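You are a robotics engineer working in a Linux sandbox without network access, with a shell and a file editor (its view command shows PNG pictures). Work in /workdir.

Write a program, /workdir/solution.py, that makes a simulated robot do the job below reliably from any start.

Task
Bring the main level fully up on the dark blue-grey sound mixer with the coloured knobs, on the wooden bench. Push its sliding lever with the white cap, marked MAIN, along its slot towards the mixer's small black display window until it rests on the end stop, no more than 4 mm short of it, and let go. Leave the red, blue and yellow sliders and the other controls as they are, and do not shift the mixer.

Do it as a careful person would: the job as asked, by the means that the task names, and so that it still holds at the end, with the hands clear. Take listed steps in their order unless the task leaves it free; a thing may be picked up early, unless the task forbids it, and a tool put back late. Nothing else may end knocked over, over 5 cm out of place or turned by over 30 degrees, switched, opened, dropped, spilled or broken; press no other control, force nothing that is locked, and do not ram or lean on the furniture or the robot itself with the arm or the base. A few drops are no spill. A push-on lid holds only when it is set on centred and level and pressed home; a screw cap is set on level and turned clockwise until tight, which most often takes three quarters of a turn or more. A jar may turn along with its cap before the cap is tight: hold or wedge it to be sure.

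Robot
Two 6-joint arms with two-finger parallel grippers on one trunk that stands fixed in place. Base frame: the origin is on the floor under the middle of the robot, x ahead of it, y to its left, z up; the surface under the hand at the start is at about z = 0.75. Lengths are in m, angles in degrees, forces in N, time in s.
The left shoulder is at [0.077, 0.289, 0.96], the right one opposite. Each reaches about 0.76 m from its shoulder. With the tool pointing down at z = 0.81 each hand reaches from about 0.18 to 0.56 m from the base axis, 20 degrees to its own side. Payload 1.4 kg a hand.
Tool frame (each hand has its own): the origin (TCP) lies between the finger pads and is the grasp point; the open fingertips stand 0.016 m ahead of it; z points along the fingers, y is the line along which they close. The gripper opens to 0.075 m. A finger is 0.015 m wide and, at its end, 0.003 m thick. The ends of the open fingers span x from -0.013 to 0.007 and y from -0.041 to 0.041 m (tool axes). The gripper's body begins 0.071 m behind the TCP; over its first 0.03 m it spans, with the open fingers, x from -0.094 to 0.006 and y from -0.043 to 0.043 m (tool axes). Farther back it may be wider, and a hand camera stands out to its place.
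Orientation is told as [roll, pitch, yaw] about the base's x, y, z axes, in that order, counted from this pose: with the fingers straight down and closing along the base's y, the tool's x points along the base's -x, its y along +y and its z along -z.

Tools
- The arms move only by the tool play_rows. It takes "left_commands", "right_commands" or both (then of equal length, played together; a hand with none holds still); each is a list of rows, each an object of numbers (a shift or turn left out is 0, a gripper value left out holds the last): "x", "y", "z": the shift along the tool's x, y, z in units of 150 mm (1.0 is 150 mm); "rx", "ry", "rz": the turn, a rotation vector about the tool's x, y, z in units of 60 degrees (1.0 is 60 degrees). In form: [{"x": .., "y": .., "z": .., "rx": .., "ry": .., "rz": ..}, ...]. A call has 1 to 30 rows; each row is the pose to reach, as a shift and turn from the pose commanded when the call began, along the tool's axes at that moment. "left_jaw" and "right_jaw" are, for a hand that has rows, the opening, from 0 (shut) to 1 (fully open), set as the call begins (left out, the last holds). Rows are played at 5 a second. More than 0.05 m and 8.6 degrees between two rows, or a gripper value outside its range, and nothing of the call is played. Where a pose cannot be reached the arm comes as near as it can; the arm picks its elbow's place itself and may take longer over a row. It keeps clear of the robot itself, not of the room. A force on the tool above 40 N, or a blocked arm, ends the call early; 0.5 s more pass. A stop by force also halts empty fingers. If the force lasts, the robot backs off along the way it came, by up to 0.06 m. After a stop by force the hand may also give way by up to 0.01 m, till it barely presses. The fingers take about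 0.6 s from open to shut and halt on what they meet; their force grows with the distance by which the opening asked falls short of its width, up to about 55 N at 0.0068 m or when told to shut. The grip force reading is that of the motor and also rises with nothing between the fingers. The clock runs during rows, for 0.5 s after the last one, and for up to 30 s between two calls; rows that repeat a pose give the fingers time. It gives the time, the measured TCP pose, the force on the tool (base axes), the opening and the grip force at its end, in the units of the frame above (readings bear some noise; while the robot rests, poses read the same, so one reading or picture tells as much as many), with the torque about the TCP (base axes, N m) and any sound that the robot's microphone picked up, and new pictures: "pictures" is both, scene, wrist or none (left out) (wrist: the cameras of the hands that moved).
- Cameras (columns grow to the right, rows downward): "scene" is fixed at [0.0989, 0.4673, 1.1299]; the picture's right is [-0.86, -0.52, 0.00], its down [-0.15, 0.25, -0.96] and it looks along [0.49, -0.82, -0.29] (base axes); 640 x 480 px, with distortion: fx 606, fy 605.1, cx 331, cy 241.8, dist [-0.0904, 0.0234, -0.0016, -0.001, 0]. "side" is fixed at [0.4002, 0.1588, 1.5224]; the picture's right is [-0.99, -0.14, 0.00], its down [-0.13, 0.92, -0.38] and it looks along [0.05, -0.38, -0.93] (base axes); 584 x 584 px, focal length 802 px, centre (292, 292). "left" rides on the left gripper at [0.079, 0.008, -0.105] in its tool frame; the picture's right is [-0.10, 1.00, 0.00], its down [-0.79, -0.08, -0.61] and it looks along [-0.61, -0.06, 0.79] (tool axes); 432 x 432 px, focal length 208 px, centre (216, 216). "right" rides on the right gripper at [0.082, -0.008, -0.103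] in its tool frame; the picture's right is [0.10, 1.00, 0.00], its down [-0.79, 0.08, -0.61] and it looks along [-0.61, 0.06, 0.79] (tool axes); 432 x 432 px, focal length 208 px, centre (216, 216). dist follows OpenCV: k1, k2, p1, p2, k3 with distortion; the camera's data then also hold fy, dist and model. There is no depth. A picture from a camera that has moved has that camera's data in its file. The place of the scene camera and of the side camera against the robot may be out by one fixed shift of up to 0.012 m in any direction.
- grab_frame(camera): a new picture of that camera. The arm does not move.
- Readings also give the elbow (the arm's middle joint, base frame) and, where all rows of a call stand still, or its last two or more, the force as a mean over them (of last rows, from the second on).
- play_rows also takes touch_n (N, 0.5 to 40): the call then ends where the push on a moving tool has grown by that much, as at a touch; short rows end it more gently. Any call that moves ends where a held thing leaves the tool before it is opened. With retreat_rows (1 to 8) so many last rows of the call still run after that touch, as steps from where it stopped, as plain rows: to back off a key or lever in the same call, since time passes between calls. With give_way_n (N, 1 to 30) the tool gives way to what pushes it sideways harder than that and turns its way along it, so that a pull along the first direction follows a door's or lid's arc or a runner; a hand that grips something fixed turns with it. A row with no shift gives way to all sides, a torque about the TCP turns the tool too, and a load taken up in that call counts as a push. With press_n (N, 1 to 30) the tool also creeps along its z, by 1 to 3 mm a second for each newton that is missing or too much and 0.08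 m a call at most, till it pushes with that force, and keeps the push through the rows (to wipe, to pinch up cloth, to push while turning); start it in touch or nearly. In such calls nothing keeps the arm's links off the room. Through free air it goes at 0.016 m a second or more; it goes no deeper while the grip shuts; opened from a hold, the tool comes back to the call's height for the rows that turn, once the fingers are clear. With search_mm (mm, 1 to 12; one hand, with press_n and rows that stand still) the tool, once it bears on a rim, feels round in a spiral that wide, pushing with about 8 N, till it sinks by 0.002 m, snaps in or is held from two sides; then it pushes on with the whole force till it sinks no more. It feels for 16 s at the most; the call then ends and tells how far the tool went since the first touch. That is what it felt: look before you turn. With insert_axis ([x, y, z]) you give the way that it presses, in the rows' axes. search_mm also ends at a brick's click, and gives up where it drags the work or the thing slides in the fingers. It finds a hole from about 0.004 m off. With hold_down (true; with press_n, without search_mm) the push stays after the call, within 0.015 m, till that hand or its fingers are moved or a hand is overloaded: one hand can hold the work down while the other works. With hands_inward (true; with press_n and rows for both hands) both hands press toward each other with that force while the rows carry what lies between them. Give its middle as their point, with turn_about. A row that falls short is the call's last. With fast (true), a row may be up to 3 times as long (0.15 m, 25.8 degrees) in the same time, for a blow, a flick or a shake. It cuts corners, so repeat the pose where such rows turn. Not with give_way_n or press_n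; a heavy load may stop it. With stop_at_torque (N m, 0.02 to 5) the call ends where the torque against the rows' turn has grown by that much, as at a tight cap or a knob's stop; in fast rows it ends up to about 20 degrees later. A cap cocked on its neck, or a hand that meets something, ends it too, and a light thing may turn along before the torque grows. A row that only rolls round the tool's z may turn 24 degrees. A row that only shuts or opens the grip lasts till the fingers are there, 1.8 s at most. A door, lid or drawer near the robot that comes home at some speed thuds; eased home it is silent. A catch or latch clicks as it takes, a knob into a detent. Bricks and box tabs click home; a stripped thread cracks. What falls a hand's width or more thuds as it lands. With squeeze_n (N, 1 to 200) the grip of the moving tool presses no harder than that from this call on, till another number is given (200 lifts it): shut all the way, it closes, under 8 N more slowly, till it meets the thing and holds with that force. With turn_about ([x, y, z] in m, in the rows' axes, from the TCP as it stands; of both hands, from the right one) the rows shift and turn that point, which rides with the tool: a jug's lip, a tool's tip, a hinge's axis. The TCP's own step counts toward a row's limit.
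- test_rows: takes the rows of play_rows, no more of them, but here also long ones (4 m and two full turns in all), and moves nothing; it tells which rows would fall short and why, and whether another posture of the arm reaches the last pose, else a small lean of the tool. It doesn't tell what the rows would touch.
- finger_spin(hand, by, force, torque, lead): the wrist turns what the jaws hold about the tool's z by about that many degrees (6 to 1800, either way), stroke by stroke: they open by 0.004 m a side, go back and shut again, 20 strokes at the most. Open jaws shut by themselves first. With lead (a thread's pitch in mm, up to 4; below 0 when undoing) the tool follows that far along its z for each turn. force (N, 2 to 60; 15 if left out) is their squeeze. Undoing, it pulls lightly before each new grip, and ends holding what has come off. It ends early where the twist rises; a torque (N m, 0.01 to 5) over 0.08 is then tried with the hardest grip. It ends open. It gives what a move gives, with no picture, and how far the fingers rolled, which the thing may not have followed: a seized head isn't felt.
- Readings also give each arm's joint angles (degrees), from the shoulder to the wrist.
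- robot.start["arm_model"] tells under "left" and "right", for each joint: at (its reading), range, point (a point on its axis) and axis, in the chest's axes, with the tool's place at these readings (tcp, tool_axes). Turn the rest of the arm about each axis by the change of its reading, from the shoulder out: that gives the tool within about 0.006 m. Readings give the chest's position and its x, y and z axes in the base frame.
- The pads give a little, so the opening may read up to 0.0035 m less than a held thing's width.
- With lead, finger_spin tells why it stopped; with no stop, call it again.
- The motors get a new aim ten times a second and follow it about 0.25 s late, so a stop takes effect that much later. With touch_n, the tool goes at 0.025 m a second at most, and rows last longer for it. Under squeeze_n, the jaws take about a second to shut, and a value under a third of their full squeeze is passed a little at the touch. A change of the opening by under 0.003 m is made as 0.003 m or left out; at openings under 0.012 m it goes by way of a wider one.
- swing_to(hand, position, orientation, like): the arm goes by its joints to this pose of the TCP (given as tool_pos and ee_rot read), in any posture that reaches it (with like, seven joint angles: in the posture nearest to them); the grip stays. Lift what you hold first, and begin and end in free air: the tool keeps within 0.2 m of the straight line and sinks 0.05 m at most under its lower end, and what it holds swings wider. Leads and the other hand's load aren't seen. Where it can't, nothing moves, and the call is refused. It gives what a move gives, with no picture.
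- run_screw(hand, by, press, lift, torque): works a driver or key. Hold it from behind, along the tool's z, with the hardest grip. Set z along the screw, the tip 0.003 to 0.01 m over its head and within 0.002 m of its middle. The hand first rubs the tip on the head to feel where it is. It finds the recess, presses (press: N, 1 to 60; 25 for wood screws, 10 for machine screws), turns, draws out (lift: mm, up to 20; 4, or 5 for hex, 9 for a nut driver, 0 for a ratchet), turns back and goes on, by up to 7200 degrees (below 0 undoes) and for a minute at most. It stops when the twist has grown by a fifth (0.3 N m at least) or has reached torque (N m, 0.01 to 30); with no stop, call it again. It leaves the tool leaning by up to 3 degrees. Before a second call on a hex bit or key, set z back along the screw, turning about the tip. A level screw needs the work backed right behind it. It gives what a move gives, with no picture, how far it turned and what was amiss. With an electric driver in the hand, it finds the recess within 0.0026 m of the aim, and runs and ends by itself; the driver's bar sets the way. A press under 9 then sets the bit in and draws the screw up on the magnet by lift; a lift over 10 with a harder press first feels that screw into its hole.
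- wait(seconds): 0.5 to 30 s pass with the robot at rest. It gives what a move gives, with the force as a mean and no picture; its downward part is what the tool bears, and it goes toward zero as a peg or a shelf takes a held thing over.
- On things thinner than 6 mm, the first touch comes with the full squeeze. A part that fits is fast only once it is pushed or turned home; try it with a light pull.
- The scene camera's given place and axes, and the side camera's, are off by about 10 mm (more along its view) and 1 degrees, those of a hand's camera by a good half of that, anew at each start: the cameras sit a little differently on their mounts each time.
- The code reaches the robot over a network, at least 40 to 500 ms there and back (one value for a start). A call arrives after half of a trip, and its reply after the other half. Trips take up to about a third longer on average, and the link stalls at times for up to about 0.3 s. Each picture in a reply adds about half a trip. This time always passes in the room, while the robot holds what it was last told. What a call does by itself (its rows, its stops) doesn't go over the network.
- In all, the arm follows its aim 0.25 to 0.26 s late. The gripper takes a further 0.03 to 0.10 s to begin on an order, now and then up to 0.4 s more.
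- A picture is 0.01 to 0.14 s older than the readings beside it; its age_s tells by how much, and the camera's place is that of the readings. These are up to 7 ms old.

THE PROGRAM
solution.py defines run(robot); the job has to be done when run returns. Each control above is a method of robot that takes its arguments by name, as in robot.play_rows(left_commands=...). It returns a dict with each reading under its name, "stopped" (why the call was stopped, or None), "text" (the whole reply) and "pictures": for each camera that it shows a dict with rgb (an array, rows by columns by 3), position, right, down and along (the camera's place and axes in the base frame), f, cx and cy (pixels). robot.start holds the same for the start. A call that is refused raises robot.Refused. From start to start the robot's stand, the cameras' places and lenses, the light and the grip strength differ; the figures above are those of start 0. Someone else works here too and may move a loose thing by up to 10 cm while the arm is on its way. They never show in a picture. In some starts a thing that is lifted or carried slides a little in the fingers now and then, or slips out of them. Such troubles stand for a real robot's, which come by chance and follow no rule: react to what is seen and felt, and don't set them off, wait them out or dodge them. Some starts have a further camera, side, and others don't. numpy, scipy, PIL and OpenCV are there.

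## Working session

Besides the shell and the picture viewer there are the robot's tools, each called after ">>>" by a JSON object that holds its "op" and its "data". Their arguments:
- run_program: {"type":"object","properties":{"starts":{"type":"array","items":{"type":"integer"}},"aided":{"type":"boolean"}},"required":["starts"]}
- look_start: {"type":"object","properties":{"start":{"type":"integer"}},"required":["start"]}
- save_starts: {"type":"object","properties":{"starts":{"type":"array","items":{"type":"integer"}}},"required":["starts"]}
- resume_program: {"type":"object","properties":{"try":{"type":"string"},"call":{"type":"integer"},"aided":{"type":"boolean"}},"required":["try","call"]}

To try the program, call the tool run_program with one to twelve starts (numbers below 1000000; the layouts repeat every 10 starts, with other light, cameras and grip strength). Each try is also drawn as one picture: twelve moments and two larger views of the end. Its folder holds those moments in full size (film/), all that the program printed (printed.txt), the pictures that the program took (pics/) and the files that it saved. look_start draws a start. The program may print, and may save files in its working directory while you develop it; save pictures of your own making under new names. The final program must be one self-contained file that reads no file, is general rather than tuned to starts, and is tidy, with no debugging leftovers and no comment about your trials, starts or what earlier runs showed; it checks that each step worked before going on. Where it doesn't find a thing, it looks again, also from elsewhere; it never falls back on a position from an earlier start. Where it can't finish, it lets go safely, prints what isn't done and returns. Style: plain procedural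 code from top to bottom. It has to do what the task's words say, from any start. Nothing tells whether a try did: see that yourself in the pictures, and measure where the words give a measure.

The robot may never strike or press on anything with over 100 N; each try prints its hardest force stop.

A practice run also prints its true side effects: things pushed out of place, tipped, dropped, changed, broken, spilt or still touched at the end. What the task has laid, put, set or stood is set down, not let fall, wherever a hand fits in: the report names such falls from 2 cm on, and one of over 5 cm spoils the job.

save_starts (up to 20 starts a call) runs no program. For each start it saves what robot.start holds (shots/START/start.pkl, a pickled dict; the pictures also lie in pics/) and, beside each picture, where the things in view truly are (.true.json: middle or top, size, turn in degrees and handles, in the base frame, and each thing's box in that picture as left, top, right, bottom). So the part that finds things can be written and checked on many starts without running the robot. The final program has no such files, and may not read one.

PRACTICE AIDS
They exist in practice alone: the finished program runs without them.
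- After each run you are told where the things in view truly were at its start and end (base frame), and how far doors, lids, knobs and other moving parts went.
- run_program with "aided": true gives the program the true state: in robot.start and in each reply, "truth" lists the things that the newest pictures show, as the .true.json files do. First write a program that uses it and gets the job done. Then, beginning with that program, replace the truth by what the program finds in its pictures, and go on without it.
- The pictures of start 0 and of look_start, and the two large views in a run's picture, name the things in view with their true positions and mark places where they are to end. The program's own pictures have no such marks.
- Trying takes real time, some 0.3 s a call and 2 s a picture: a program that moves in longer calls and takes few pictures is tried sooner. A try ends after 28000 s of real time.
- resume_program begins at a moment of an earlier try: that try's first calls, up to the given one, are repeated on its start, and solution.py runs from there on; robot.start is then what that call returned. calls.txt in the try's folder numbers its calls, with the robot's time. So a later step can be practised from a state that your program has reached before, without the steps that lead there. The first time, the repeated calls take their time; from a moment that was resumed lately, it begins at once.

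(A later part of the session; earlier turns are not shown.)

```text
truly, at the start (base frame, m): main fader middle [0.467, -0.022, 0.802], slid to 0.0 (shut 0.0, open 0.06); tape play key middle [0.463, -0.165, 0.802], slid to -0.0 (shut 0.0, open 0.004); tape rewind key middle [0.463, -0.123, 0.802], slid to -0.0 (shut 0.0, open 0.004); mic fader middle [0.467, 0.122, 0.802], slid to 0.0 (shut 0.0, open 0.06); tape stop key middle [0.463, -0.207, 0.802], slid to -0.0 (shut 0.0, open 0.004); tape volume knob middle [0.435, -0.217, 0.779], turned to 135.0 degrees (shut 0.0, open 270.0); aux fader middle [0.467, 0.076, 0.802], slid to 0.0 (shut 0.0, open 0.06); tape fader middle [0.467, 0.03, 0.802], slid to 0.0 (shut 0.0, open 0.06); headphone plug middle [0.47, 0.255, 0.793], turned -90.0 degrees; headphone amplifier middle [0.47, 0.262, 0.768], turned -90.0 degrees; tape player lid middle [0.538, -0.165, 0.801], turned to -0.0 degrees (shut 0.0, open 90.0); mic mute key middle [0.557, 0.122, 0.797], slid to -0.0 (shut 0.0, open 0.002); burn key middle [0.525, 0.232, 0.78], slid to -0.0 (shut 0.0, open 0.002); low c piano key middle [0.488, -0.316, 0.78], turned to -0.0 degrees (shut 0.0, open 4.0); aux mute key middle [0.557, 0.076, 0.797], slid to -0.0 (shut 0.0, open 0.002); low d piano key middle [0.482, -0.339, 0.78], turned to -0.0 degrees (shut 0.0, open 4.0)
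truly, at the end (base frame, m): main fader middle [0.527, -0.022, 0.802], slid to 0.06 (shut 0.0, open 0.06); tape volume knob middle [0.435, -0.217, 0.779], turned to 135.0 degrees (shut 0.0, open 270.0); tape stop key middle [0.463, -0.207, 0.802], slid to -0.0 (shut 0.0, open 0.004); tape play key middle [0.463, -0.165, 0.802], slid to -0.0 (shut 0.0, open 0.004); headphone amplifier middle [0.47, 0.262, 0.768], turned -90.0 degrees; tape rewind key middle [0.463, -0.123, 0.802], slid to -0.0 (shut 0.0, open 0.004); mic fader middle [0.467, 0.122, 0.802], slid to 0.0 (shut 0.0, open 0.06); low c piano key middle [0.488, -0.316, 0.78], turned to -0.0 degrees (shut 0.0, open 4.0); low d piano key middle [0.482, -0.339, 0.78], turned to -0.0 degrees (shut 0.0, open 4.0); aux fader middle [0.467, 0.076, 0.802], slid to 0.0 (shut 0.0, open 0.06); low e piano key middle [0.488, -0.363, 0.78], turned to -0.0 degrees (shut 0.0, open 4.0); burn key middle [0.525, 0.232, 0.78], slid to -0.0 (shut 0.0, open 0.002); lid release key middle [0.522, 0.282, 0.781], slid to -0.0 (shut 0.0, open 0.002); low c sharp piano key middle [0.516, -0.328, 0.786], turned to -0.0 degrees (shut 0.0, open 4.0); low f piano key middle [0.488, -0.381, 0.78], turned to -0.0 degrees (shut 0.0, open 4.0); low d sharp piano key middle [0.516, -0.35, 0.786], turned to -0.0 degrees (shut 0.0, open 4.0)
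truly, parts that move: main fader slides from 0 (shut) to 60 (open) mm: 0 at the start, 0 to 60 on the way, 60 at the end; tape play key slides from 0 (shut) to 4 (open) mm: -0 at the start, -0 to -0 on the way, -0 at the end; tape rewind key slides from 0 (shut) to 4 (open) mm: -0 at the start, -0 to -0 on the way, -0 at the end; mic fader slides from 0 (shut) to 60 (open) mm: 0 at the start, 0 to 0 on the way, 0 at the end; tape stop key slides from 0 (shut) to 4 (open) mm: -0 at the start, -0 to -0 on the way, -0 at the end; tape volume knob turns from 0 (shut) to 270 (open) degrees: 135 at the start, 135 to 135 on the way, 135 at the end; aux fader slides from 0 (shut) to 60 (open) mm: 0 at the start, 0 to 0 on the way, 0 at the end; tape fader slides from 0 (shut) to 60 (open) mm: 0 at the start, 0 to 0 on the way, 0 at the end
Levels in mm: [-0.  -0.9 -1.8 -0.7]
Levels in mm: [59.9 -0.7 -1.5 -0.7]
MAIN is at its end stop.

start 77776: the program ran to its end; ended at 70 s after 35 calls; force stops 0; side effects: none; picture: runs/013_start77776/film.png
truly, at the start (base frame, m): main fader middle [0.517, -0.022, 0.802], slid to 0.0 (shut 0.0, open 0.06); mic fader middle [0.517, 0.122, 0.802], slid to 0.0 (shut 0.0, open 0.06); aux fader middle [0.517, 0.076, 0.802], slid to 0.0 (shut 0.0, open 0.06); tape fader middle [0.517, 0.03, 0.802], slid to 0.0 (shut 0.0, open 0.06); headphone plug middle [0.52, 0.255, 0.793], turned -90.0 degrees; headphone amplifier middle [0.52, 0.262, 0.768], turned -90.0 degrees; tape play key middle [0.513, -0.165, 0.802], slid to -0.0 (shut 0.0, open 0.004); tape volume knob middle [0.485, -0.217, 0.779], turned to 135.0 degrees (shut 0.0, open 270.0); tape stop key middle [0.513, -0.207, 0.802], slid to -0.0 (shut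 0.0, open 0.004); tape rewind key middle [0.513, -0.123, 0.802], slid to -0.0 (shut 0.0, open 0.004); mic mute key middle [0.607, 0.122, 0.797], slid to -0.0 (shut 0.0, open 0.002); aux mute key middle [0.607, 0.076, 0.797], slid to -0.0 (shut 0.0, open 0.002); burn key middle [0.575, 0.232, 0.78], slid to -0.0 (shut 0.0, open 0.002); tape mute key middle [0.607, 0.03, 0.797], slid to -0.0 (shut 0.0, open 0.002); lid release key middle [0.572, 0.282, 0.781], slid to -0.0 (shut 0.0, open 0.002); headphone cord middle [0.612, 0.191, 0.777]
truly, at the end (base frame, m): main fader middle [0.577, -0.022, 0.802], slid to 0.06 (shut 0.0, open 0.06); tape volume knob middle [0.485, -0.217, 0.779], turned to 135.0 degrees (shut 0.0, open 270.0); tape stop key middle [0.513, -0.207, 0.802], slid to -0.0 (shut 0.0, open 0.004); headphone plug middle [0.52, 0.255, 0.793], turned -90.0 degrees; tape play key middle [0.513, -0.165, 0.802], slid to -0.0 (shut 0.0, open 0.004); headphone amplifier middle [0.52, 0.262, 0.768], turned -90.0 degrees; tape rewind key middle [0.513, -0.123, 0.802], slid to -0.0 (shut 0.0, open 0.004); mic fader middle [0.517, 0.122, 0.802], slid to 0.0 (shut 0.0, open 0.06); low c piano key middle [0.538, -0.316, 0.78], turned to -0.0 degrees (shut 0.0, open 4.0); low d piano key middle [0.532, -0.339, 0.78], turned to -0.0 degrees (shut 0.0, open 4.0); aux fader middle [0.517, 0.076, 0.802], slid to 0.0 (shut 0.0, open 0.06); low e piano key middle [0.538, -0.363, 0.78], turned to -0.0 degrees (shut 0.0, open 4.0); low f piano key middle [0.538, -0.381, 0.78], turned to -0.0 degrees (shut 0.0, open 4.0); lid release key middle [0.572, 0.282, 0.781], slid to -0.0 (shut 0.0, open 0.002); low c sharp piano key middle [0.566, -0.328, 0.786], turned to -0.0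 degrees (shut 0.0, open 4.0); burn key middle [0.575, 0.232, 0.78], slid to -0.0 (shut 0.0, open 0.002)
truly, parts that move: main fader slides from 0 (shut) to 60 (open) mm: 0 at the start, 0 to 60 on the way, 60 at the end; mic fader slides from 0 (shut) to 60 (open) mm: 0 at the start, 0 to 0 on the way, 0 at the end; aux fader slides from 0 (shut) to 60 (open) mm: 0 at the start, 0 to 0 on the way, 0 at the end; tape fader slides from 0 (shut) to 60 (open) mm: 0 at the start, 0 to 0 on the way, 0 at the end; tape play key slides from 0 (shut) to 4 (open) mm: -0 at the start, -0 to -0 on the way, -0 at the end; tape volume knob turns from 0 (shut) to 270 (open) degrees: 135 at the start, 135 to 135 on the way, 135 at the end; tape stop key slides from 0 (shut) to 4 (open) mm: -0 at the start, -0 to -0 on the way, -0 at the end; tape rewind key slides from 0 (shut) to 4 (open) mm: -0 at the start, -0 to -0 on the way, -0 at the end
Levels in mm: [ 0.1 -0.5 -0.7 -0.3]
Levels in mm: [59.9 -0.4 -1.9 -0.4]
MAIN is at its end stop.

start 123455: the program ran to its end; ended at 60 s after 35 calls; force stops 0; side effects: none; picture: runs/013_start123455/film.png
truly, at the start (base frame, m): main fader middle [0.467, -0.022, 0.802], slid to 0.0 (shut 0.0, open 0.06); mic fader middle [0.467, 0.122, 0.802], slid to 0.0 (shut 0.0, open 0.06); aux fader middle [0.467, 0.076, 0.802], slid to 0.0 (shut 0.0, open 0.06); tape fader middle [0.467, 0.03, 0.802], slid to 0.0 (shut 0.0, open 0.06); headphone plug middle [0.47, 0.255, 0.793], turned -90.0 degrees; mic mute key middle [0.557, 0.122, 0.797], slid to -0.0 (shut 0.0, open 0.002); headphone amplifier middle [0.47, 0.262, 0.768], turned -90.0 degrees; aux mute key middle [0.557, 0.076, 0.797], slid to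 -0.0 (shut 0.0, open 0.002); burn key middle [0.525, 0.232, 0.78], slid to -0.0 (shut 0.0, open 0.002); tape mute key middle [0.557, 0.03, 0.797], slid to -0.0 (shut 0.0, open 0.002); headphone cord middle [0.562, 0.191, 0.777]; mixer middle [0.572, 0.05, 0.772], turned -90.0 degrees; mic gain knob middle [0.601, 0.122, 0.804], turned to 135.0 degrees (shut 0.0, open 270.0); lid release key middle [0.522, 0.282, 0.781], slid to -0.0 (shut 0.0, open 0.002); aux gain knob middle [0.601, 0.076, 0.804], turned to 135.0 degrees (shut 0.0, open 270.0); tape rewind key middle [0.463, -0.123, 0.802], slid to -0.0 (shut 0.0, open 0.004)
truly, at the end (base frame, m): main fader middle [0.527, -0.022, 0.802], slid to 0.06 (shut 0.0, open 0.06); tape volume knob middle [0.435, -0.217, 0.779], turned to 135.0 degrees (shut 0.0, open 270.0); tape stop key middle [0.463, -0.207, 0.802], slid to -0.0 (shut 0.0, open 0.004); headphone plug middle [0.47, 0.255, 0.793], turned -90.0 degrees; tape play key middle [0.463, -0.165, 0.802], slid to -0.0 (shut 0.0, open 0.004); headphone amplifier middle [0.47, 0.262, 0.768], turned -90.0 degrees; tape rewind key middle [0.463, -0.123, 0.802], slid to -0.0 (shut 0.0, open 0.004); mic fader middle [0.467, 0.122, 0.802], slid to 0.0 (shut 0.0, open 0.06); low c piano key middle [0.488, -0.316, 0.78], turned to -0.0 degrees (shut 0.0, open 4.0); low d piano key middle [0.482, -0.339, 0.78], turned to -0.0 degrees (shut 0.0, open 4.0); aux fader middle [0.467, 0.076, 0.802], slid to 0.0 (shut 0.0, open 0.06); low e piano key middle [0.488, -0.363, 0.78], turned to -0.0 degrees (shut 0.0, open 4.0); lid release key middle [0.522, 0.282, 0.781], slid to -0.0 (shut 0.0, open 0.002); burn key middle [0.525, 0.232, 0.78], slid to -0.0 (shut 0.0, open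 0.002); low c sharp piano key middle [0.516, -0.328, 0.786], turned to -0.0 degrees (shut 0.0, open 4.0); low f piano key middle [0.488, -0.381, 0.78], turned to -0.0 degrees (shut 0.0, open 4.0)
truly, parts that move: main fader slides from 0 (shut) to 60 (open) mm: 0 at the start, 0 to 60 on the way, 60 at the end; mic fader slides from 0 (shut) to 60 (open) mm: 0 at the start, 0 to 0 on the way, 0 at the end; aux fader slides from 0 (shut) to 60 (open) mm: 0 at the start, 0 to 0 on the way, 0 at the end; tape fader slides from 0 (shut) to 60 (open) mm: 0 at the start, 0 to 0 on the way, 0 at the end; mic mute key slides from 0 (shut) to 2 (open) mm: -0 at the start, -0 to -0 on the way, -0 at the end; aux mute key slides from 0 (shut) to 2 (open) mm: -0 at the start, -0 to -0 on the way, -0 at the end; burn key slides from 0 (shut) to 2 (open) mm: -0 at the start, -0 to -0 on the way, -0 at the end; tape mute key slides from 0 (shut) to 2 (open) mm: -0 at the start, -0 to -0 on the way, -0 at the end
Levels in mm: [-0.2 -1.1 -1.2 -0.9]
Levels in mm: [59.9 -0.9 -1.3 -0.9]
MAIN is at its end stop.

start 250002: the program ran to its end; ended at 62 s after 35 calls; force stops 0; side effects: none; picture: runs/013_start250002/film.png
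truly, at the start (base frame, m): main fader middle [0.467, -0.022, 0.802], slid to 0.0 (shut 0.0, open 0.06); tape play key middle [0.463, -0.165, 0.802], slid to -0.0 (shut 0.0, open 0.004); tape stop key middle [0.463, -0.207, 0.802], slid to -0.0 (shut 0.0, open 0.004); tape rewind key middle [0.463, -0.123, 0.802], slid to -0.0 (shut 0.0, open 0.004); tape volume knob middle [0.435, -0.217, 0.779], turned to 135.0 degrees (shut 0.0, open 270.0); tape player lid middle [0.538, -0.165, 0.801], turned to -0.0 degrees (shut 0.0, open 90.0); mic fader middle [0.467, 0.122, 0.802], slid to 0.0 (shut 0.0, open 0.06); aux fader middle [0.467, 0.076, 0.802], slid to 0.0 (shut 0.0, open 0.06); low c piano key middle [0.488, -0.316, 0.78], turned to -0.0 degrees (shut 0.0, open 4.0); tape fader middle [0.467, 0.03, 0.802], slid to 0.0 (shut 0.0, open 0.06); headphone plug middle [0.47, 0.255, 0.793], turned -90.0 degrees; low d piano key middle [0.482, -0.339, 0.78], turned to -0.0 degrees (shut 0.0, open 4.0); tape player middle [0.572, -0.165, 0.774], turned -90.0 degrees; low c sharp piano key middle [0.516, -0.328, 0.786], turned to -0.0 degrees (shut 0.0, open 4.0); headphone amplifier middle [0.47, 0.262, 0.768], turned -90.0 degrees; low e piano key middle [0.488, -0.363, 0.78], turned to -0.0 degrees (shut 0.0, open 4.0)
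truly, at the end (base frame, m): main fader middle [0.527, -0.022, 0.802], slid to 0.06 (shut 0.0, open 0.06); tape volume knob middle [0.435, -0.217, 0.779], turned to 135.0 degrees (shut 0.0, open 270.0); tape stop key middle [0.463, -0.207, 0.802], slid to -0.0 (shut 0.0, open 0.004); headphone plug middle [0.47, 0.255, 0.793], turned -90.0 degrees; tape play key middle [0.463, -0.165, 0.802], slid to -0.0 (shut 0.0, open 0.004); headphone amplifier middle [0.47, 0.262, 0.768], turned -90.0 degrees; tape rewind key middle [0.463, -0.123, 0.802], slid to -0.0 (shut 0.0, open 0.004); mic fader middle [0.467, 0.122, 0.802], slid to 0.0 (shut 0.0, open 0.06); low c piano key middle [0.488, -0.316, 0.78], turned to -0.0 degrees (shut 0.0, open 4.0); low d piano key middle [0.482, -0.339, 0.78], turned to -0.0 degrees (shut 0.0, open 4.0); low e piano key middle [0.488, -0.363, 0.78], turned to -0.0 degrees (shut 0.0, open 4.0); aux fader middle [0.467, 0.076, 0.802], slid to 0.0 (shut 0.0, open 0.06); low f piano key middle [0.488, -0.381, 0.78], turned to -0.0 degrees (shut 0.0, open 4.0); low c sharp piano key middle [0.516, -0.328, 0.786], turned to -0.0 degrees (shut 0.0, open 4.0); lid release key middle [0.522, 0.282, 0.781], slid to -0.0 (shut 0.0, open 0.002); burn key middle [0.525, 0.232, 0.78], slid to -0.0 (shut 0.0, open 0.002)
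truly, parts that move: main fader slides from 0 (shut) to 60 (open) mm: 0 at the start, 0 to 60 on the way, 60 at the end; tape play key slides from 0 (shut) to 4 (open) mm: -0 at the start, -0 to -0 on the way, -0 at the end; tape stop key slides from 0 (shut) to 4 (open) mm: -0 at the start, -0 to -0 on the way, -0 at the end; tape rewind key slides from 0 (shut) to 4 (open) mm: -0 at the start, -0 to -0 on the way, -0 at the end; tape volume knob turns from 0 (shut) to 270 (open) degrees: 135 at the start, 135 to 135 on the way, 135 at the end; tape player lid turns from 0 (shut) to 90 (open) degrees: -0 at the start, -0 to -0 on the way, -0 at the end; mic fader slides from 0 (shut) to 60 (open) mm: 0 at the start, 0 to 0 on the way, 0 at the end; aux fader slides from 0 (shut) to 60 (open) mm: 0 at the start, 0 to 0 on the way, 0 at the end
Levels in mm: [-0.2 -0.5 -2.  -1.2]
Levels in mm: [59.8 -1.9 -1.9 -1.3]
MAIN is at its end stop.

start 404049: the program ran to its end; ended at 68 s after 35 calls; force stops 0; side effects: none; picture: runs/013_start404049/film.png
truly, at the start (base frame, m): main fader middle [0.517, -0.022, 0.802], slid to 0.0 (shut 0.0, open 0.06); mic fader middle [0.517, 0.122, 0.802], slid to 0.0 (shut 0.0, open 0.06); aux fader middle [0.517, 0.076, 0.802], slid to 0.0 (shut 0.0, open 0.06); headphone plug middle [0.52, 0.255, 0.793], turned -90.0 degrees; tape fader middle [0.517, 0.03, 0.802], slid to 0.0 (shut 0.0, open 0.06); headphone amplifier middle [0.52, 0.262, 0.768], turned -90.0 degrees; burn key middle [0.575, 0.232, 0.78], slid to -0.0 (shut 0.0, open 0.002); mic mute key middle [0.607, 0.122, 0.797], slid to -0.0 (shut 0.0, open 0.002); aux mute key middle [0.607, 0.076, 0.797], slid to -0.0 (shut 0.0,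 open 0.002); lid release key middle [0.572, 0.282, 0.781], slid to -0.0 (shut 0.0, open 0.002); headphone cord middle [0.612, 0.191, 0.777]; tape volume knob middle [0.485, -0.217, 0.779], turned to 135.0 degrees (shut 0.0, open 270.0); tape play key middle [0.513, -0.165, 0.802], slid to -0.0 (shut 0.0, open 0.004); tape mute key middle [0.607, 0.03, 0.797], slid to -0.0 (shut 0.0, open 0.002); tape stop key middle [0.513, -0.207, 0.802], slid to -0.0 (shut 0.0, open 0.004); tape rewind key middle [0.513, -0.123, 0.802], slid to -0.0 (shut 0.0, open 0.004)
truly, at the end (base frame, m): main fader middle [0.577, -0.022, 0.802], slid to 0.06 (shut 0.0, open 0.06); tape volume knob middle [0.485, -0.217, 0.779], turned to 135.0 degrees (shut 0.0, open 270.0); tape stop key middle [0.513, -0.207, 0.802], slid to -0.0 (shut 0.0, open 0.004); headphone plug middle [0.52, 0.255, 0.793], turned -90.0 degrees; tape play key middle [0.513, -0.165, 0.802], slid to -0.0 (shut 0.0, open 0.004); headphone amplifier middle [0.52, 0.262, 0.768], turned -90.0 degrees; tape rewind key middle [0.513, -0.123, 0.802], slid to -0.0 (shut 0.0, open 0.004); mic fader middle [0.517, 0.122, 0.802], slid to 0.0 (shut 0.0, open 0.06); low c piano key middle [0.538, -0.316, 0.78], turned to -0.0 degrees (shut 0.0, open 4.0); low d piano key middle [0.532, -0.339, 0.78], turned to -0.0 degrees (shut 0.0, open 4.0); aux fader middle [0.517, 0.076, 0.802], slid to 0.0 (shut 0.0, open 0.06); low e piano key middle [0.538, -0.363, 0.78], turned to -0.0 degrees (shut 0.0, open 4.0); low f piano key middle [0.538, -0.381, 0.78], turned to -0.0 degrees (shut 0.0, open 4.0); burn key middle [0.575, 0.232, 0.78], slid to -0.0 (shut 0.0, open 0.002); low c sharp piano key middle [0.566, -0.328, 0.786],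 turned to -0.0 degrees (shut 0.0, open 4.0); low g piano key middle [0.532, -0.405, 0.78], turned to -0.0 degrees (shut 0.0, open 4.0)
truly, parts that move: main fader slides from 0 (shut) to 60 (open) mm: 0 at the start, 0 to 60 on the way, 60 at the end; mic fader slides from 0 (shut) to 60 (open) mm: 0 at the start, 0 to 0 on the way, 0 at the end; aux fader slides from 0 (shut) to 60 (open) mm: 0 at the start, 0 to 0 on the way, 0 at the end; tape fader slides from 0 (shut) to 60 (open) mm: 0 at the start, 0 to 0 on the way, 0 at the end; burn key slides from 0 (shut) to 2 (open) mm: -0 at the start, -0 to -0 on the way, -0 at the end; mic mute key slides from 0 (shut) to 2 (open) mm: -0 at the start, -0 to -0 on the way, -0 at the end; aux mute key slides from 0 (shut) to 2 (open) mm: -0 at the start, -0 to -0 on the way, -0 at the end; lid release key slides from 0 (shut) to 2 (open) mm: -0 at the start, -0 to -0 on the way, -0 at the end
Levels in mm: [-0.3 -0.4 -0.6  0.1]
Levels in mm: [59.7 -0.7 -1.   0.1]
MAIN is at its end stop.

start 555553: the program ran to its end; ended at 66 s after 35 calls; force stops 0; side effects: none; picture: runs/013_start555553/film.png
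truly, at the start (base frame, m): main fader middle [0.517, -0.022, 0.802], slid to 0.0 (shut 0.0, open 0.06); tape rewind key middle [0.513, -0.123, 0.802], slid to -0.0 (shut 0.0, open 0.004); tape play key middle [0.513, -0.165, 0.802], slid to -0.0 (shut 0.0, open 0.004); tape volume knob middle [0.485, -0.217, 0.779], turned to 135.0 degrees (shut 0.0, open 270.0); tape stop key middle [0.513, -0.207, 0.802], slid to -0.0 (shut 0.0, open 0.004); tape player lid middle [0.588, -0.165, 0.801], turned to -0.0 degrees (shut 0.0, open 90.0); tape fader middle [0.517, 0.03, 0.802], slid to 0.0 (shut 0.0, open 0.06); low c piano key middle [0.538, -0.316, 0.78], turned to -0.0 degrees (shut 0.0, open 4.0); mic fader middle [0.517, 0.122, 0.802], slid to 0.0 (shut 0.0, open 0.06); aux fader middle [0.517, 0.076, 0.802], slid to 0.0 (shut 0.0, open 0.06); tape player middle [0.622, -0.165, 0.774], turned -90.0 degrees; low d piano key middle [0.532, -0.339, 0.78], turned to -0.0 degrees (shut 0.0, open 4.0); low c sharp piano key middle [0.566, -0.328, 0.786], turned to -0.0 degrees (shut 0.0, open 4.0); headphone plug middle [0.52, 0.255, 0.793], turned -90.0 degrees; low e piano key middle [0.538, -0.363, 0.78], turned to -0.0 degrees (shut 0.0, open 4.0); low d sharp piano key middle [0.566, -0.35, 0.786], turned to -0.0 degrees (shut 0.0, open 4.0)
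truly, at the end (base frame, m): main fader middle [0.577, -0.022, 0.802], slid to 0.06 (shut 0.0, open 0.06); tape volume knob middle [0.485, -0.217, 0.779], turned to 135.0 degrees (shut 0.0, open 270.0); tape stop key middle [0.513, -0.207, 0.802], slid to -0.0 (shut 0.0, open 0.004); headphone plug middle [0.52, 0.255, 0.793], turned -90.0 degrees; tape play key middle [0.513, -0.165, 0.802], slid to -0.0 (shut 0.0, open 0.004); headphone amplifier middle [0.52, 0.262, 0.768], turned -90.0 degrees; tape rewind key middle [0.513, -0.123, 0.802], slid to -0.0 (shut 0.0, open 0.004); mic fader middle [0.517, 0.122, 0.802], slid to 0.0 (shut 0.0, open 0.06); low c piano key middle [0.538, -0.316, 0.78], turned to -0.0 degrees (shut 0.0, open 4.0); low d piano key middle [0.532, -0.339, 0.78], turned to -0.0 degrees (shut 0.0, open 4.0); aux fader middle [0.517, 0.076, 0.802], slid to 0.0 (shut 0.0, open 0.06); low e piano key middle [0.538, -0.363, 0.78], turned to -0.0 degrees (shut 0.0, open 4.0); low f piano key middle [0.538, -0.381, 0.78], turned to -0.0 degrees (shut 0.0, open 4.0); lid release key middle [0.572, 0.282, 0.781], slid to -0.0 (shut 0.0, open 0.002); low c sharp piano key middle [0.566, -0.328, 0.786], turned to -0.0 degrees (shut 0.0, open 4.0); burn key middle [0.575, 0.232, 0.78], slid to -0.0 (shut 0.0, open 0.002)
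truly, parts that move: main fader slides from 0 (shut) to 60 (open) mm: 0 at the start, 0 to 60 on the way, 60 at the end; tape rewind key slides from 0 (shut) to 4 (open) mm: -0 at the start, -0 to -0 on the way, -0 at the end; tape play key slides from 0 (shut) to 4 (open) mm: -0 at the start, -0 to -0 on the way, -0 at the end; tape volume knob turns from 0 (shut) to 270 (open) degrees: 135 at the start, 135 to 135 on the way, 135 at the end; tape stop key slides from 0 (shut) to 4 (open) mm: -0 at the start, -0 to -0 on the way, -0 at the end; tape player lid turns from 0 (shut) to 90 (open) degrees: -0 at the start, -0 to -0 on the way, -0 at the end; tape fader slides from 0 (shut) to 60 (open) mm: 0 at the start, 0 to 0 on the way, 0 at the end; low c piano key turns from 0 (shut) to 4 (open) degrees: -0 at the start, -0 to -0 on the way, -0 at the end
Levels in mm: [ 0.1 -1.  -0.9 -0.8]
Levels in mm: [60.2 -0.4 -1.3 -0.6]
MAIN is at its end stop.

start 718280: the program ran to its end; ended at 63 s after 35 calls; force stops 0; side effects: none; picture: runs/013_start718280/film.png
truly, at the start (base frame, m): main fader middle [0.517, -0.022, 0.802], slid to 0.0 (shut 0.0, open 0.06); tape play key middle [0.513, -0.165, 0.802], slid to -0.0 (shut 0.0, open 0.004); tape rewind key middle [0.513, -0.123, 0.802], slid to -0.0 (shut 0.0, open 0.004); tape stop key middle [0.513, -0.207, 0.802], slid to -0.0 (shut 0.0, open 0.004); tape volume knob middle [0.485, -0.217, 0.779], turned to 135.0 degrees (shut 0.0, open 270.0); tape player lid middle [0.588, -0.165, 0.801], turned to -0.0 degrees (shut 0.0, open 90.0); mic fader middle [0.517, 0.122, 0.802], slid to 0.0 (shut 0.0, open 0.06); aux fader middle [0.517, 0.076, 0.802], slid to 0.0 (shut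 0.0, open 0.06); tape fader middle [0.517, 0.03, 0.802], slid to 0.0 (shut 0.0, open 0.06); low c piano key middle [0.538, -0.316, 0.78], turned to -0.0 degrees (shut 0.0, open 4.0); low d piano key middle [0.532, -0.339, 0.78], turned to -0.0 degrees (shut 0.0, open 4.0); tape player middle [0.622, -0.165, 0.774], turned -90.0 degrees; low c sharp piano key middle [0.566, -0.328, 0.786], turned to -0.0 degrees (shut 0.0, open 4.0); headphone plug middle [0.52, 0.255, 0.793], turned -90.0 degrees; low e piano key middle [0.538, -0.363, 0.78], turned to -0.0 degrees (shut 0.0, open 4.0); low d sharp piano key middle [0.566, -0.35, 0.786], turned to -0.0 degrees (shut 0.0, open 4.0)
truly, at the end (base frame, m): main fader middle [0.577, -0.022, 0.802], slid to 0.06 (shut 0.0, open 0.06); tape volume knob middle [0.485, -0.217, 0.779], turned to 135.0 degrees (shut 0.0, open 270.0); tape stop key middle [0.513, -0.207, 0.802], slid to -0.0 (shut 0.0, open 0.004); headphone plug middle [0.52, 0.255, 0.793], turned -90.0 degrees; tape play key middle [0.513, -0.165, 0.802], slid to -0.0 (shut 0.0, open 0.004); headphone amplifier middle [0.52, 0.262, 0.768], turned -90.0 degrees; tape rewind key middle [0.513, -0.123, 0.802], slid to -0.0 (shut 0.0, open 0.004); mic fader middle [0.517, 0.122, 0.802], slid to 0.0 (shut 0.0, open 0.06); low c piano key middle [0.538, -0.316, 0.78], turned to -0.0 degrees (shut 0.0, open 4.0); low d piano key middle [0.532, -0.339, 0.78], turned to -0.0 degrees (shut 0.0, open 4.0); aux fader middle [0.517, 0.076, 0.802], slid to 0.0 (shut 0.0, open 0.06); low e piano key middle [0.538, -0.363, 0.78], turned to -0.0 degrees (shut 0.0, open 4.0); low f piano key middle [0.538, -0.381, 0.78], turned to -0.0 degrees (shut 0.0, open 4.0); lid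 release key middle [0.572, 0.282, 0.781], slid to -0.0 (shut 0.0, open 0.002); burn key middle [0.575, 0.232, 0.78], slid to -0.0 (shut 0.0, open 0.002); low c sharp piano key middle [0.566, -0.328, 0.786], turned to -0.0 degrees (shut 0.0, open 4.0)
truly, parts that move: main fader slides from 0 (shut) to 60 (open) mm: 0 at the start, 0 to 60 on the way, 60 at the end; tape play key slides from 0 (shut) to 4 (open) mm: -0 at the start, -0 to -0 on the way, -0 at the end; tape rewind key slides from 0 (shut) to 4 (open) mm: -0 at the start, -0 to -0 on the way, -0 at the end; tape stop key slides from 0 (shut) to 4 (open) mm: -0 at the start, -0 to -0 on the way, -0 at the end; tape volume knob turns from 0 (shut) to 270 (open) degrees: 135 at the start, 135 to 135 on the way, 135 at the end; tape player lid turns from 0 (shut) to 90 (open) degrees: -0 at the start, -0 to -0 on the way, -0 at the end; mic fader slides from 0 (shut) to 60 (open) mm: 0 at the start, 0 to 0 on the way, 0 at the end; aux fader slides from 0 (shut) to 60 (open) mm: 0 at the start, 0 to 0 on the way, 0 at the end
Levels in mm: [-0.1 -0.6 -1.1 -0.1]
Levels in mm: [60.  -0.9 -0.7 -0.1]
MAIN is at its end stop.

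start 864201: the program ran to its end; ended at 59 s after 35 calls; force stops 0; side effects: none; picture: runs/013_start864201/film.png
truly, at the start (base frame, m): main fader middle [0.467, 0.028, 0.802], slid to 0.0 (shut 0.0, open 0.06); mic fader middle [0.467, 0.172, 0.802], slid to 0.0 (shut 0.0, open 0.06); aux fader middle [0.467, 0.126, 0.802], slid to 0.0 (shut 0.0, open 0.06); tape play key middle [0.463, -0.115, 0.802], slid to -0.0 (shut 0.0, open 0.004); tape rewind key middle [0.463, -0.073, 0.802], slid to -0.0 (shut 0.0, open 0.004); tape stop key middle [0.463, -0.157, 0.802], slid to -0.0 (shut 0.0, open 0.004); tape volume knob middle [0.435, -0.167, 0.779], turned to 135.0 degrees (shut 0.0, open 270.0); tape fader middle [0.467, 0.08, 0.802], slid to 0.0 (shut 0.0, open 0.06); headphone plug middle [0.47, 0.305, 0.793], turned -90.0 degrees; headphone amplifier middle [0.47, 0.312, 0.768], turned -90.0 degrees; mic mute key middle [0.557, 0.172, 0.797], slid to -0.0 (shut 0.0, open 0.002); tape player lid middle [0.538, -0.115, 0.801], turned to -0.0 degrees (shut 0.0, open 90.0); aux mute key middle [0.557, 0.126, 0.797], slid to -0.0 (shut 0.0, open 0.002); burn key middle [0.525, 0.282, 0.78], slid to -0.0 (shut 0.0, open 0.002); tape mute key middle [0.557, 0.08, 0.797], slid to -0.0 (shut 0.0, open 0.002); headphone cord middle [0.562, 0.241, 0.777]
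truly, at the end (base frame, m): main fader middle [0.527, 0.028, 0.802], slid to 0.06 (shut 0.0, open 0.06); tape volume knob middle [0.435, -0.167, 0.779], turned to 135.0 degrees (shut 0.0, open 270.0); mic fader middle [0.467, 0.172, 0.802], slid to 0.0 (shut 0.0, open 0.06); tape stop key middle [0.463, -0.157, 0.802], slid to -0.0 (shut 0.0, open 0.004); headphone plug middle [0.47, 0.305, 0.793], turned -90.0 degrees; aux fader middle [0.467, 0.126, 0.802], slid to 0.0 (shut 0.0, open 0.06); low d piano key middle [0.482, -0.289, 0.78], turned to -0.0 degrees (shut 0.0, open 4.0); headphone amplifier middle [0.47, 0.312, 0.768], turned -90.0 degrees; tape play key middle [0.463, -0.115, 0.802], slid to -0.0 (shut 0.0, open 0.004); low c piano key middle [0.488, -0.266, 0.78], turned to -0.0 degrees (shut 0.0, open 4.0); low e piano key middle [0.488, -0.313, 0.78], turned to -0.0 degrees (shut 0.0, open 4.0); low f piano key middle [0.488, -0.331, 0.78], turned to -0.0 degrees (shut 0.0, open 4.0); low g piano key middle [0.482, -0.355, 0.78], turned to -0.0 degrees (shut 0.0, open 4.0); tape fader middle [0.467, 0.08, 0.802], slid to 0.0 (shut 0.0, open 0.06); tape rewind key middle [0.463, -0.073, 0.802], slid to -0.0 (shut 0.0, open 0.004); low c sharp piano key middle [0.516, -0.278, 0.786], turned to -0.0 degrees (shut 0.0, open 4.0)
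truly, parts that move: main fader slides from 0 (shut) to 60 (open) mm: 0 at the start, 0 to 60 on the way, 60 at the end; mic fader slides from 0 (shut) to 60 (open) mm: 0 at the start, 0 to 0 on the way, 0 at the end; aux fader slides from 0 (shut) to 60 (open) mm: 0 at the start, 0 to 0 on the way, 0 at the end; tape play key slides from 0 (shut) to 4 (open) mm: -0 at the start, -0 to -0 on the way, -0 at the end; tape rewind key slides from 0 (shut) to 4 (open) mm: -0 at the start, -0 to -0 on the way, -0 at the end; tape stop key slides from 0 (shut) to 4 (open) mm: -0 at the start, -0 to -0 on the way, -0 at the end; tape volume knob turns from 0 (shut) to 270 (open) degrees: 135 at the start, 135 to 135 on the way, 135 at the end; tape fader slides from 0 (shut) to 60 (open) mm: 0 at the start, 0 to 0 on the way, 0 at the end
Levels in mm: [-0.2 -0.8 -0.9 -0.1]
Levels in mm: [59.7 -1.  -1.4 -0.1]
MAIN is at its end stop.

start 999997: the program ran to its end; ended at 67 s after 35 calls; force stops 0; side effects: none; picture: runs/013_start999997/film.png
truly, at the start (base frame, m): main fader middle [0.467, 0.028, 0.802], slid to 0.0 (shut 0.0, open 0.06); tape play key middle [0.463, -0.115, 0.802], slid to -0.0 (shut 0.0, open 0.004); tape stop key middle [0.463, -0.157, 0.802], slid to -0.0 (shut 0.0, open 0.004); tape volume knob middle [0.435, -0.167, 0.779], turned to 135.0 degrees (shut 0.0, open 270.0); tape rewind key middle [0.463, -0.073, 0.802], slid to -0.0 (shut 0.0, open 0.004); tape player lid middle [0.538, -0.115, 0.801], turned to -0.0 degrees (shut 0.0, open 90.0); low c piano key middle [0.488, -0.266, 0.78], turned to -0.0 degrees (shut 0.0, open 4.0); low d piano key middle [0.482, -0.289, 0.78], turned to -0.0 degrees (shut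 0.0, open 4.0); tape player middle [0.572, -0.115, 0.774], turned -90.0 degrees; low c sharp piano key middle [0.516, -0.278, 0.786], turned to -0.0 degrees (shut 0.0, open 4.0); low e piano key middle [0.488, -0.313, 0.78], turned to -0.0 degrees (shut 0.0, open 4.0); tape fader middle [0.467, 0.08, 0.802], slid to 0.0 (shut 0.0, open 0.06); low d sharp piano key middle [0.516, -0.3, 0.786], turned to -0.0 degrees (shut 0.0, open 4.0); low f piano key middle [0.488, -0.331, 0.78], turned to -0.0 degrees (shut 0.0, open 4.0); aux fader middle [0.467, 0.126, 0.802], slid to 0.0 (shut 0.0, open 0.06); mic fader middle [0.467, 0.172, 0.802], slid to 0.0 (shut 0.0, open 0.06)
truly, at the end (base frame, m): main fader middle [0.527, 0.028, 0.802], slid to 0.06 (shut 0.0, open 0.06); tape volume knob middle [0.435, -0.167, 0.779], turned to 135.0 degrees (shut 0.0, open 270.0); tape stop key middle [0.463, -0.157, 0.802], slid to -0.0 (shut 0.0, open 0.004); mic fader middle [0.467, 0.172, 0.802], slid to 0.0 (shut 0.0, open 0.06); headphone plug middle [0.47, 0.305, 0.793], turned -90.0 degrees; tape play key middle [0.463, -0.115, 0.802], slid to -0.0 (shut 0.0, open 0.004); low d piano key middle [0.482, -0.289, 0.78], turned to -0.0 degrees (shut 0.0, open 4.0); aux fader middle [0.467, 0.126, 0.802], slid to 0.0 (shut 0.0, open 0.06); headphone amplifier middle [0.47, 0.312, 0.768], turned -90.0 degrees; low c piano key middle [0.488, -0.266, 0.78], turned to -0.0 degrees (shut 0.0, open 4.0); low e piano key middle [0.488, -0.313, 0.78], turned to -0.0 degrees (shut 0.0, open 4.0); low f piano key middle [0.488, -0.331, 0.78], turned to -0.0 degrees (shut 0.0, open 4.0); low g piano key middle [0.482, -0.355, 0.78], turned to -0.0 degrees (shut 0.0, open 4.0); tape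 rewind key middle [0.463, -0.073, 0.802], slid to -0.0 (shut 0.0, open 0.004); tape fader middle [0.467, 0.08, 0.802], slid to 0.0 (shut 0.0, open 0.06); low c sharp piano key middle [0.516, -0.278, 0.786], turned to -0.0 degrees (shut 0.0, open 4.0)
truly, parts that move: main fader slides from 0 (shut) to 60 (open) mm: 0 at the start, 0 to 60 on the way, 60 at the end; tape play key slides from 0 (shut) to 4 (open) mm: -0 at the start, -0 to -0 on the way, -0 at the end; tape stop key slides from 0 (shut) to 4 (open) mm: -0 at the start, -0 to -0 on the way, -0 at the end; tape volume knob turns from 0 (shut) to 270 (open) degrees: 135 at the start, 135 to 135 on the way, 135 at the end; tape rewind key slides from 0 (shut) to 4 (open) mm: -0 at the start, -0 to -0 on the way, -0 at the end; tape player lid turns from 0 (shut) to 90 (open) degrees: -0 at the start, -0 to -0 on the way, -0 at the end; low c piano key turns from 0 (shut) to 4 (open) degrees: -0 at the start, -0 to -0 on the way, -0 at the end; low d piano key turns from 0 (shut) to 4 (open) degrees: -0 at the start, -0 to -0 on the way, -0 at the end
Levels in mm: [-0.2 -0.6 -1.3 -0.4]
Levels in mm: [59.8 -1.5 -1.3 -0.3]
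MAIN is at its end stop.
```

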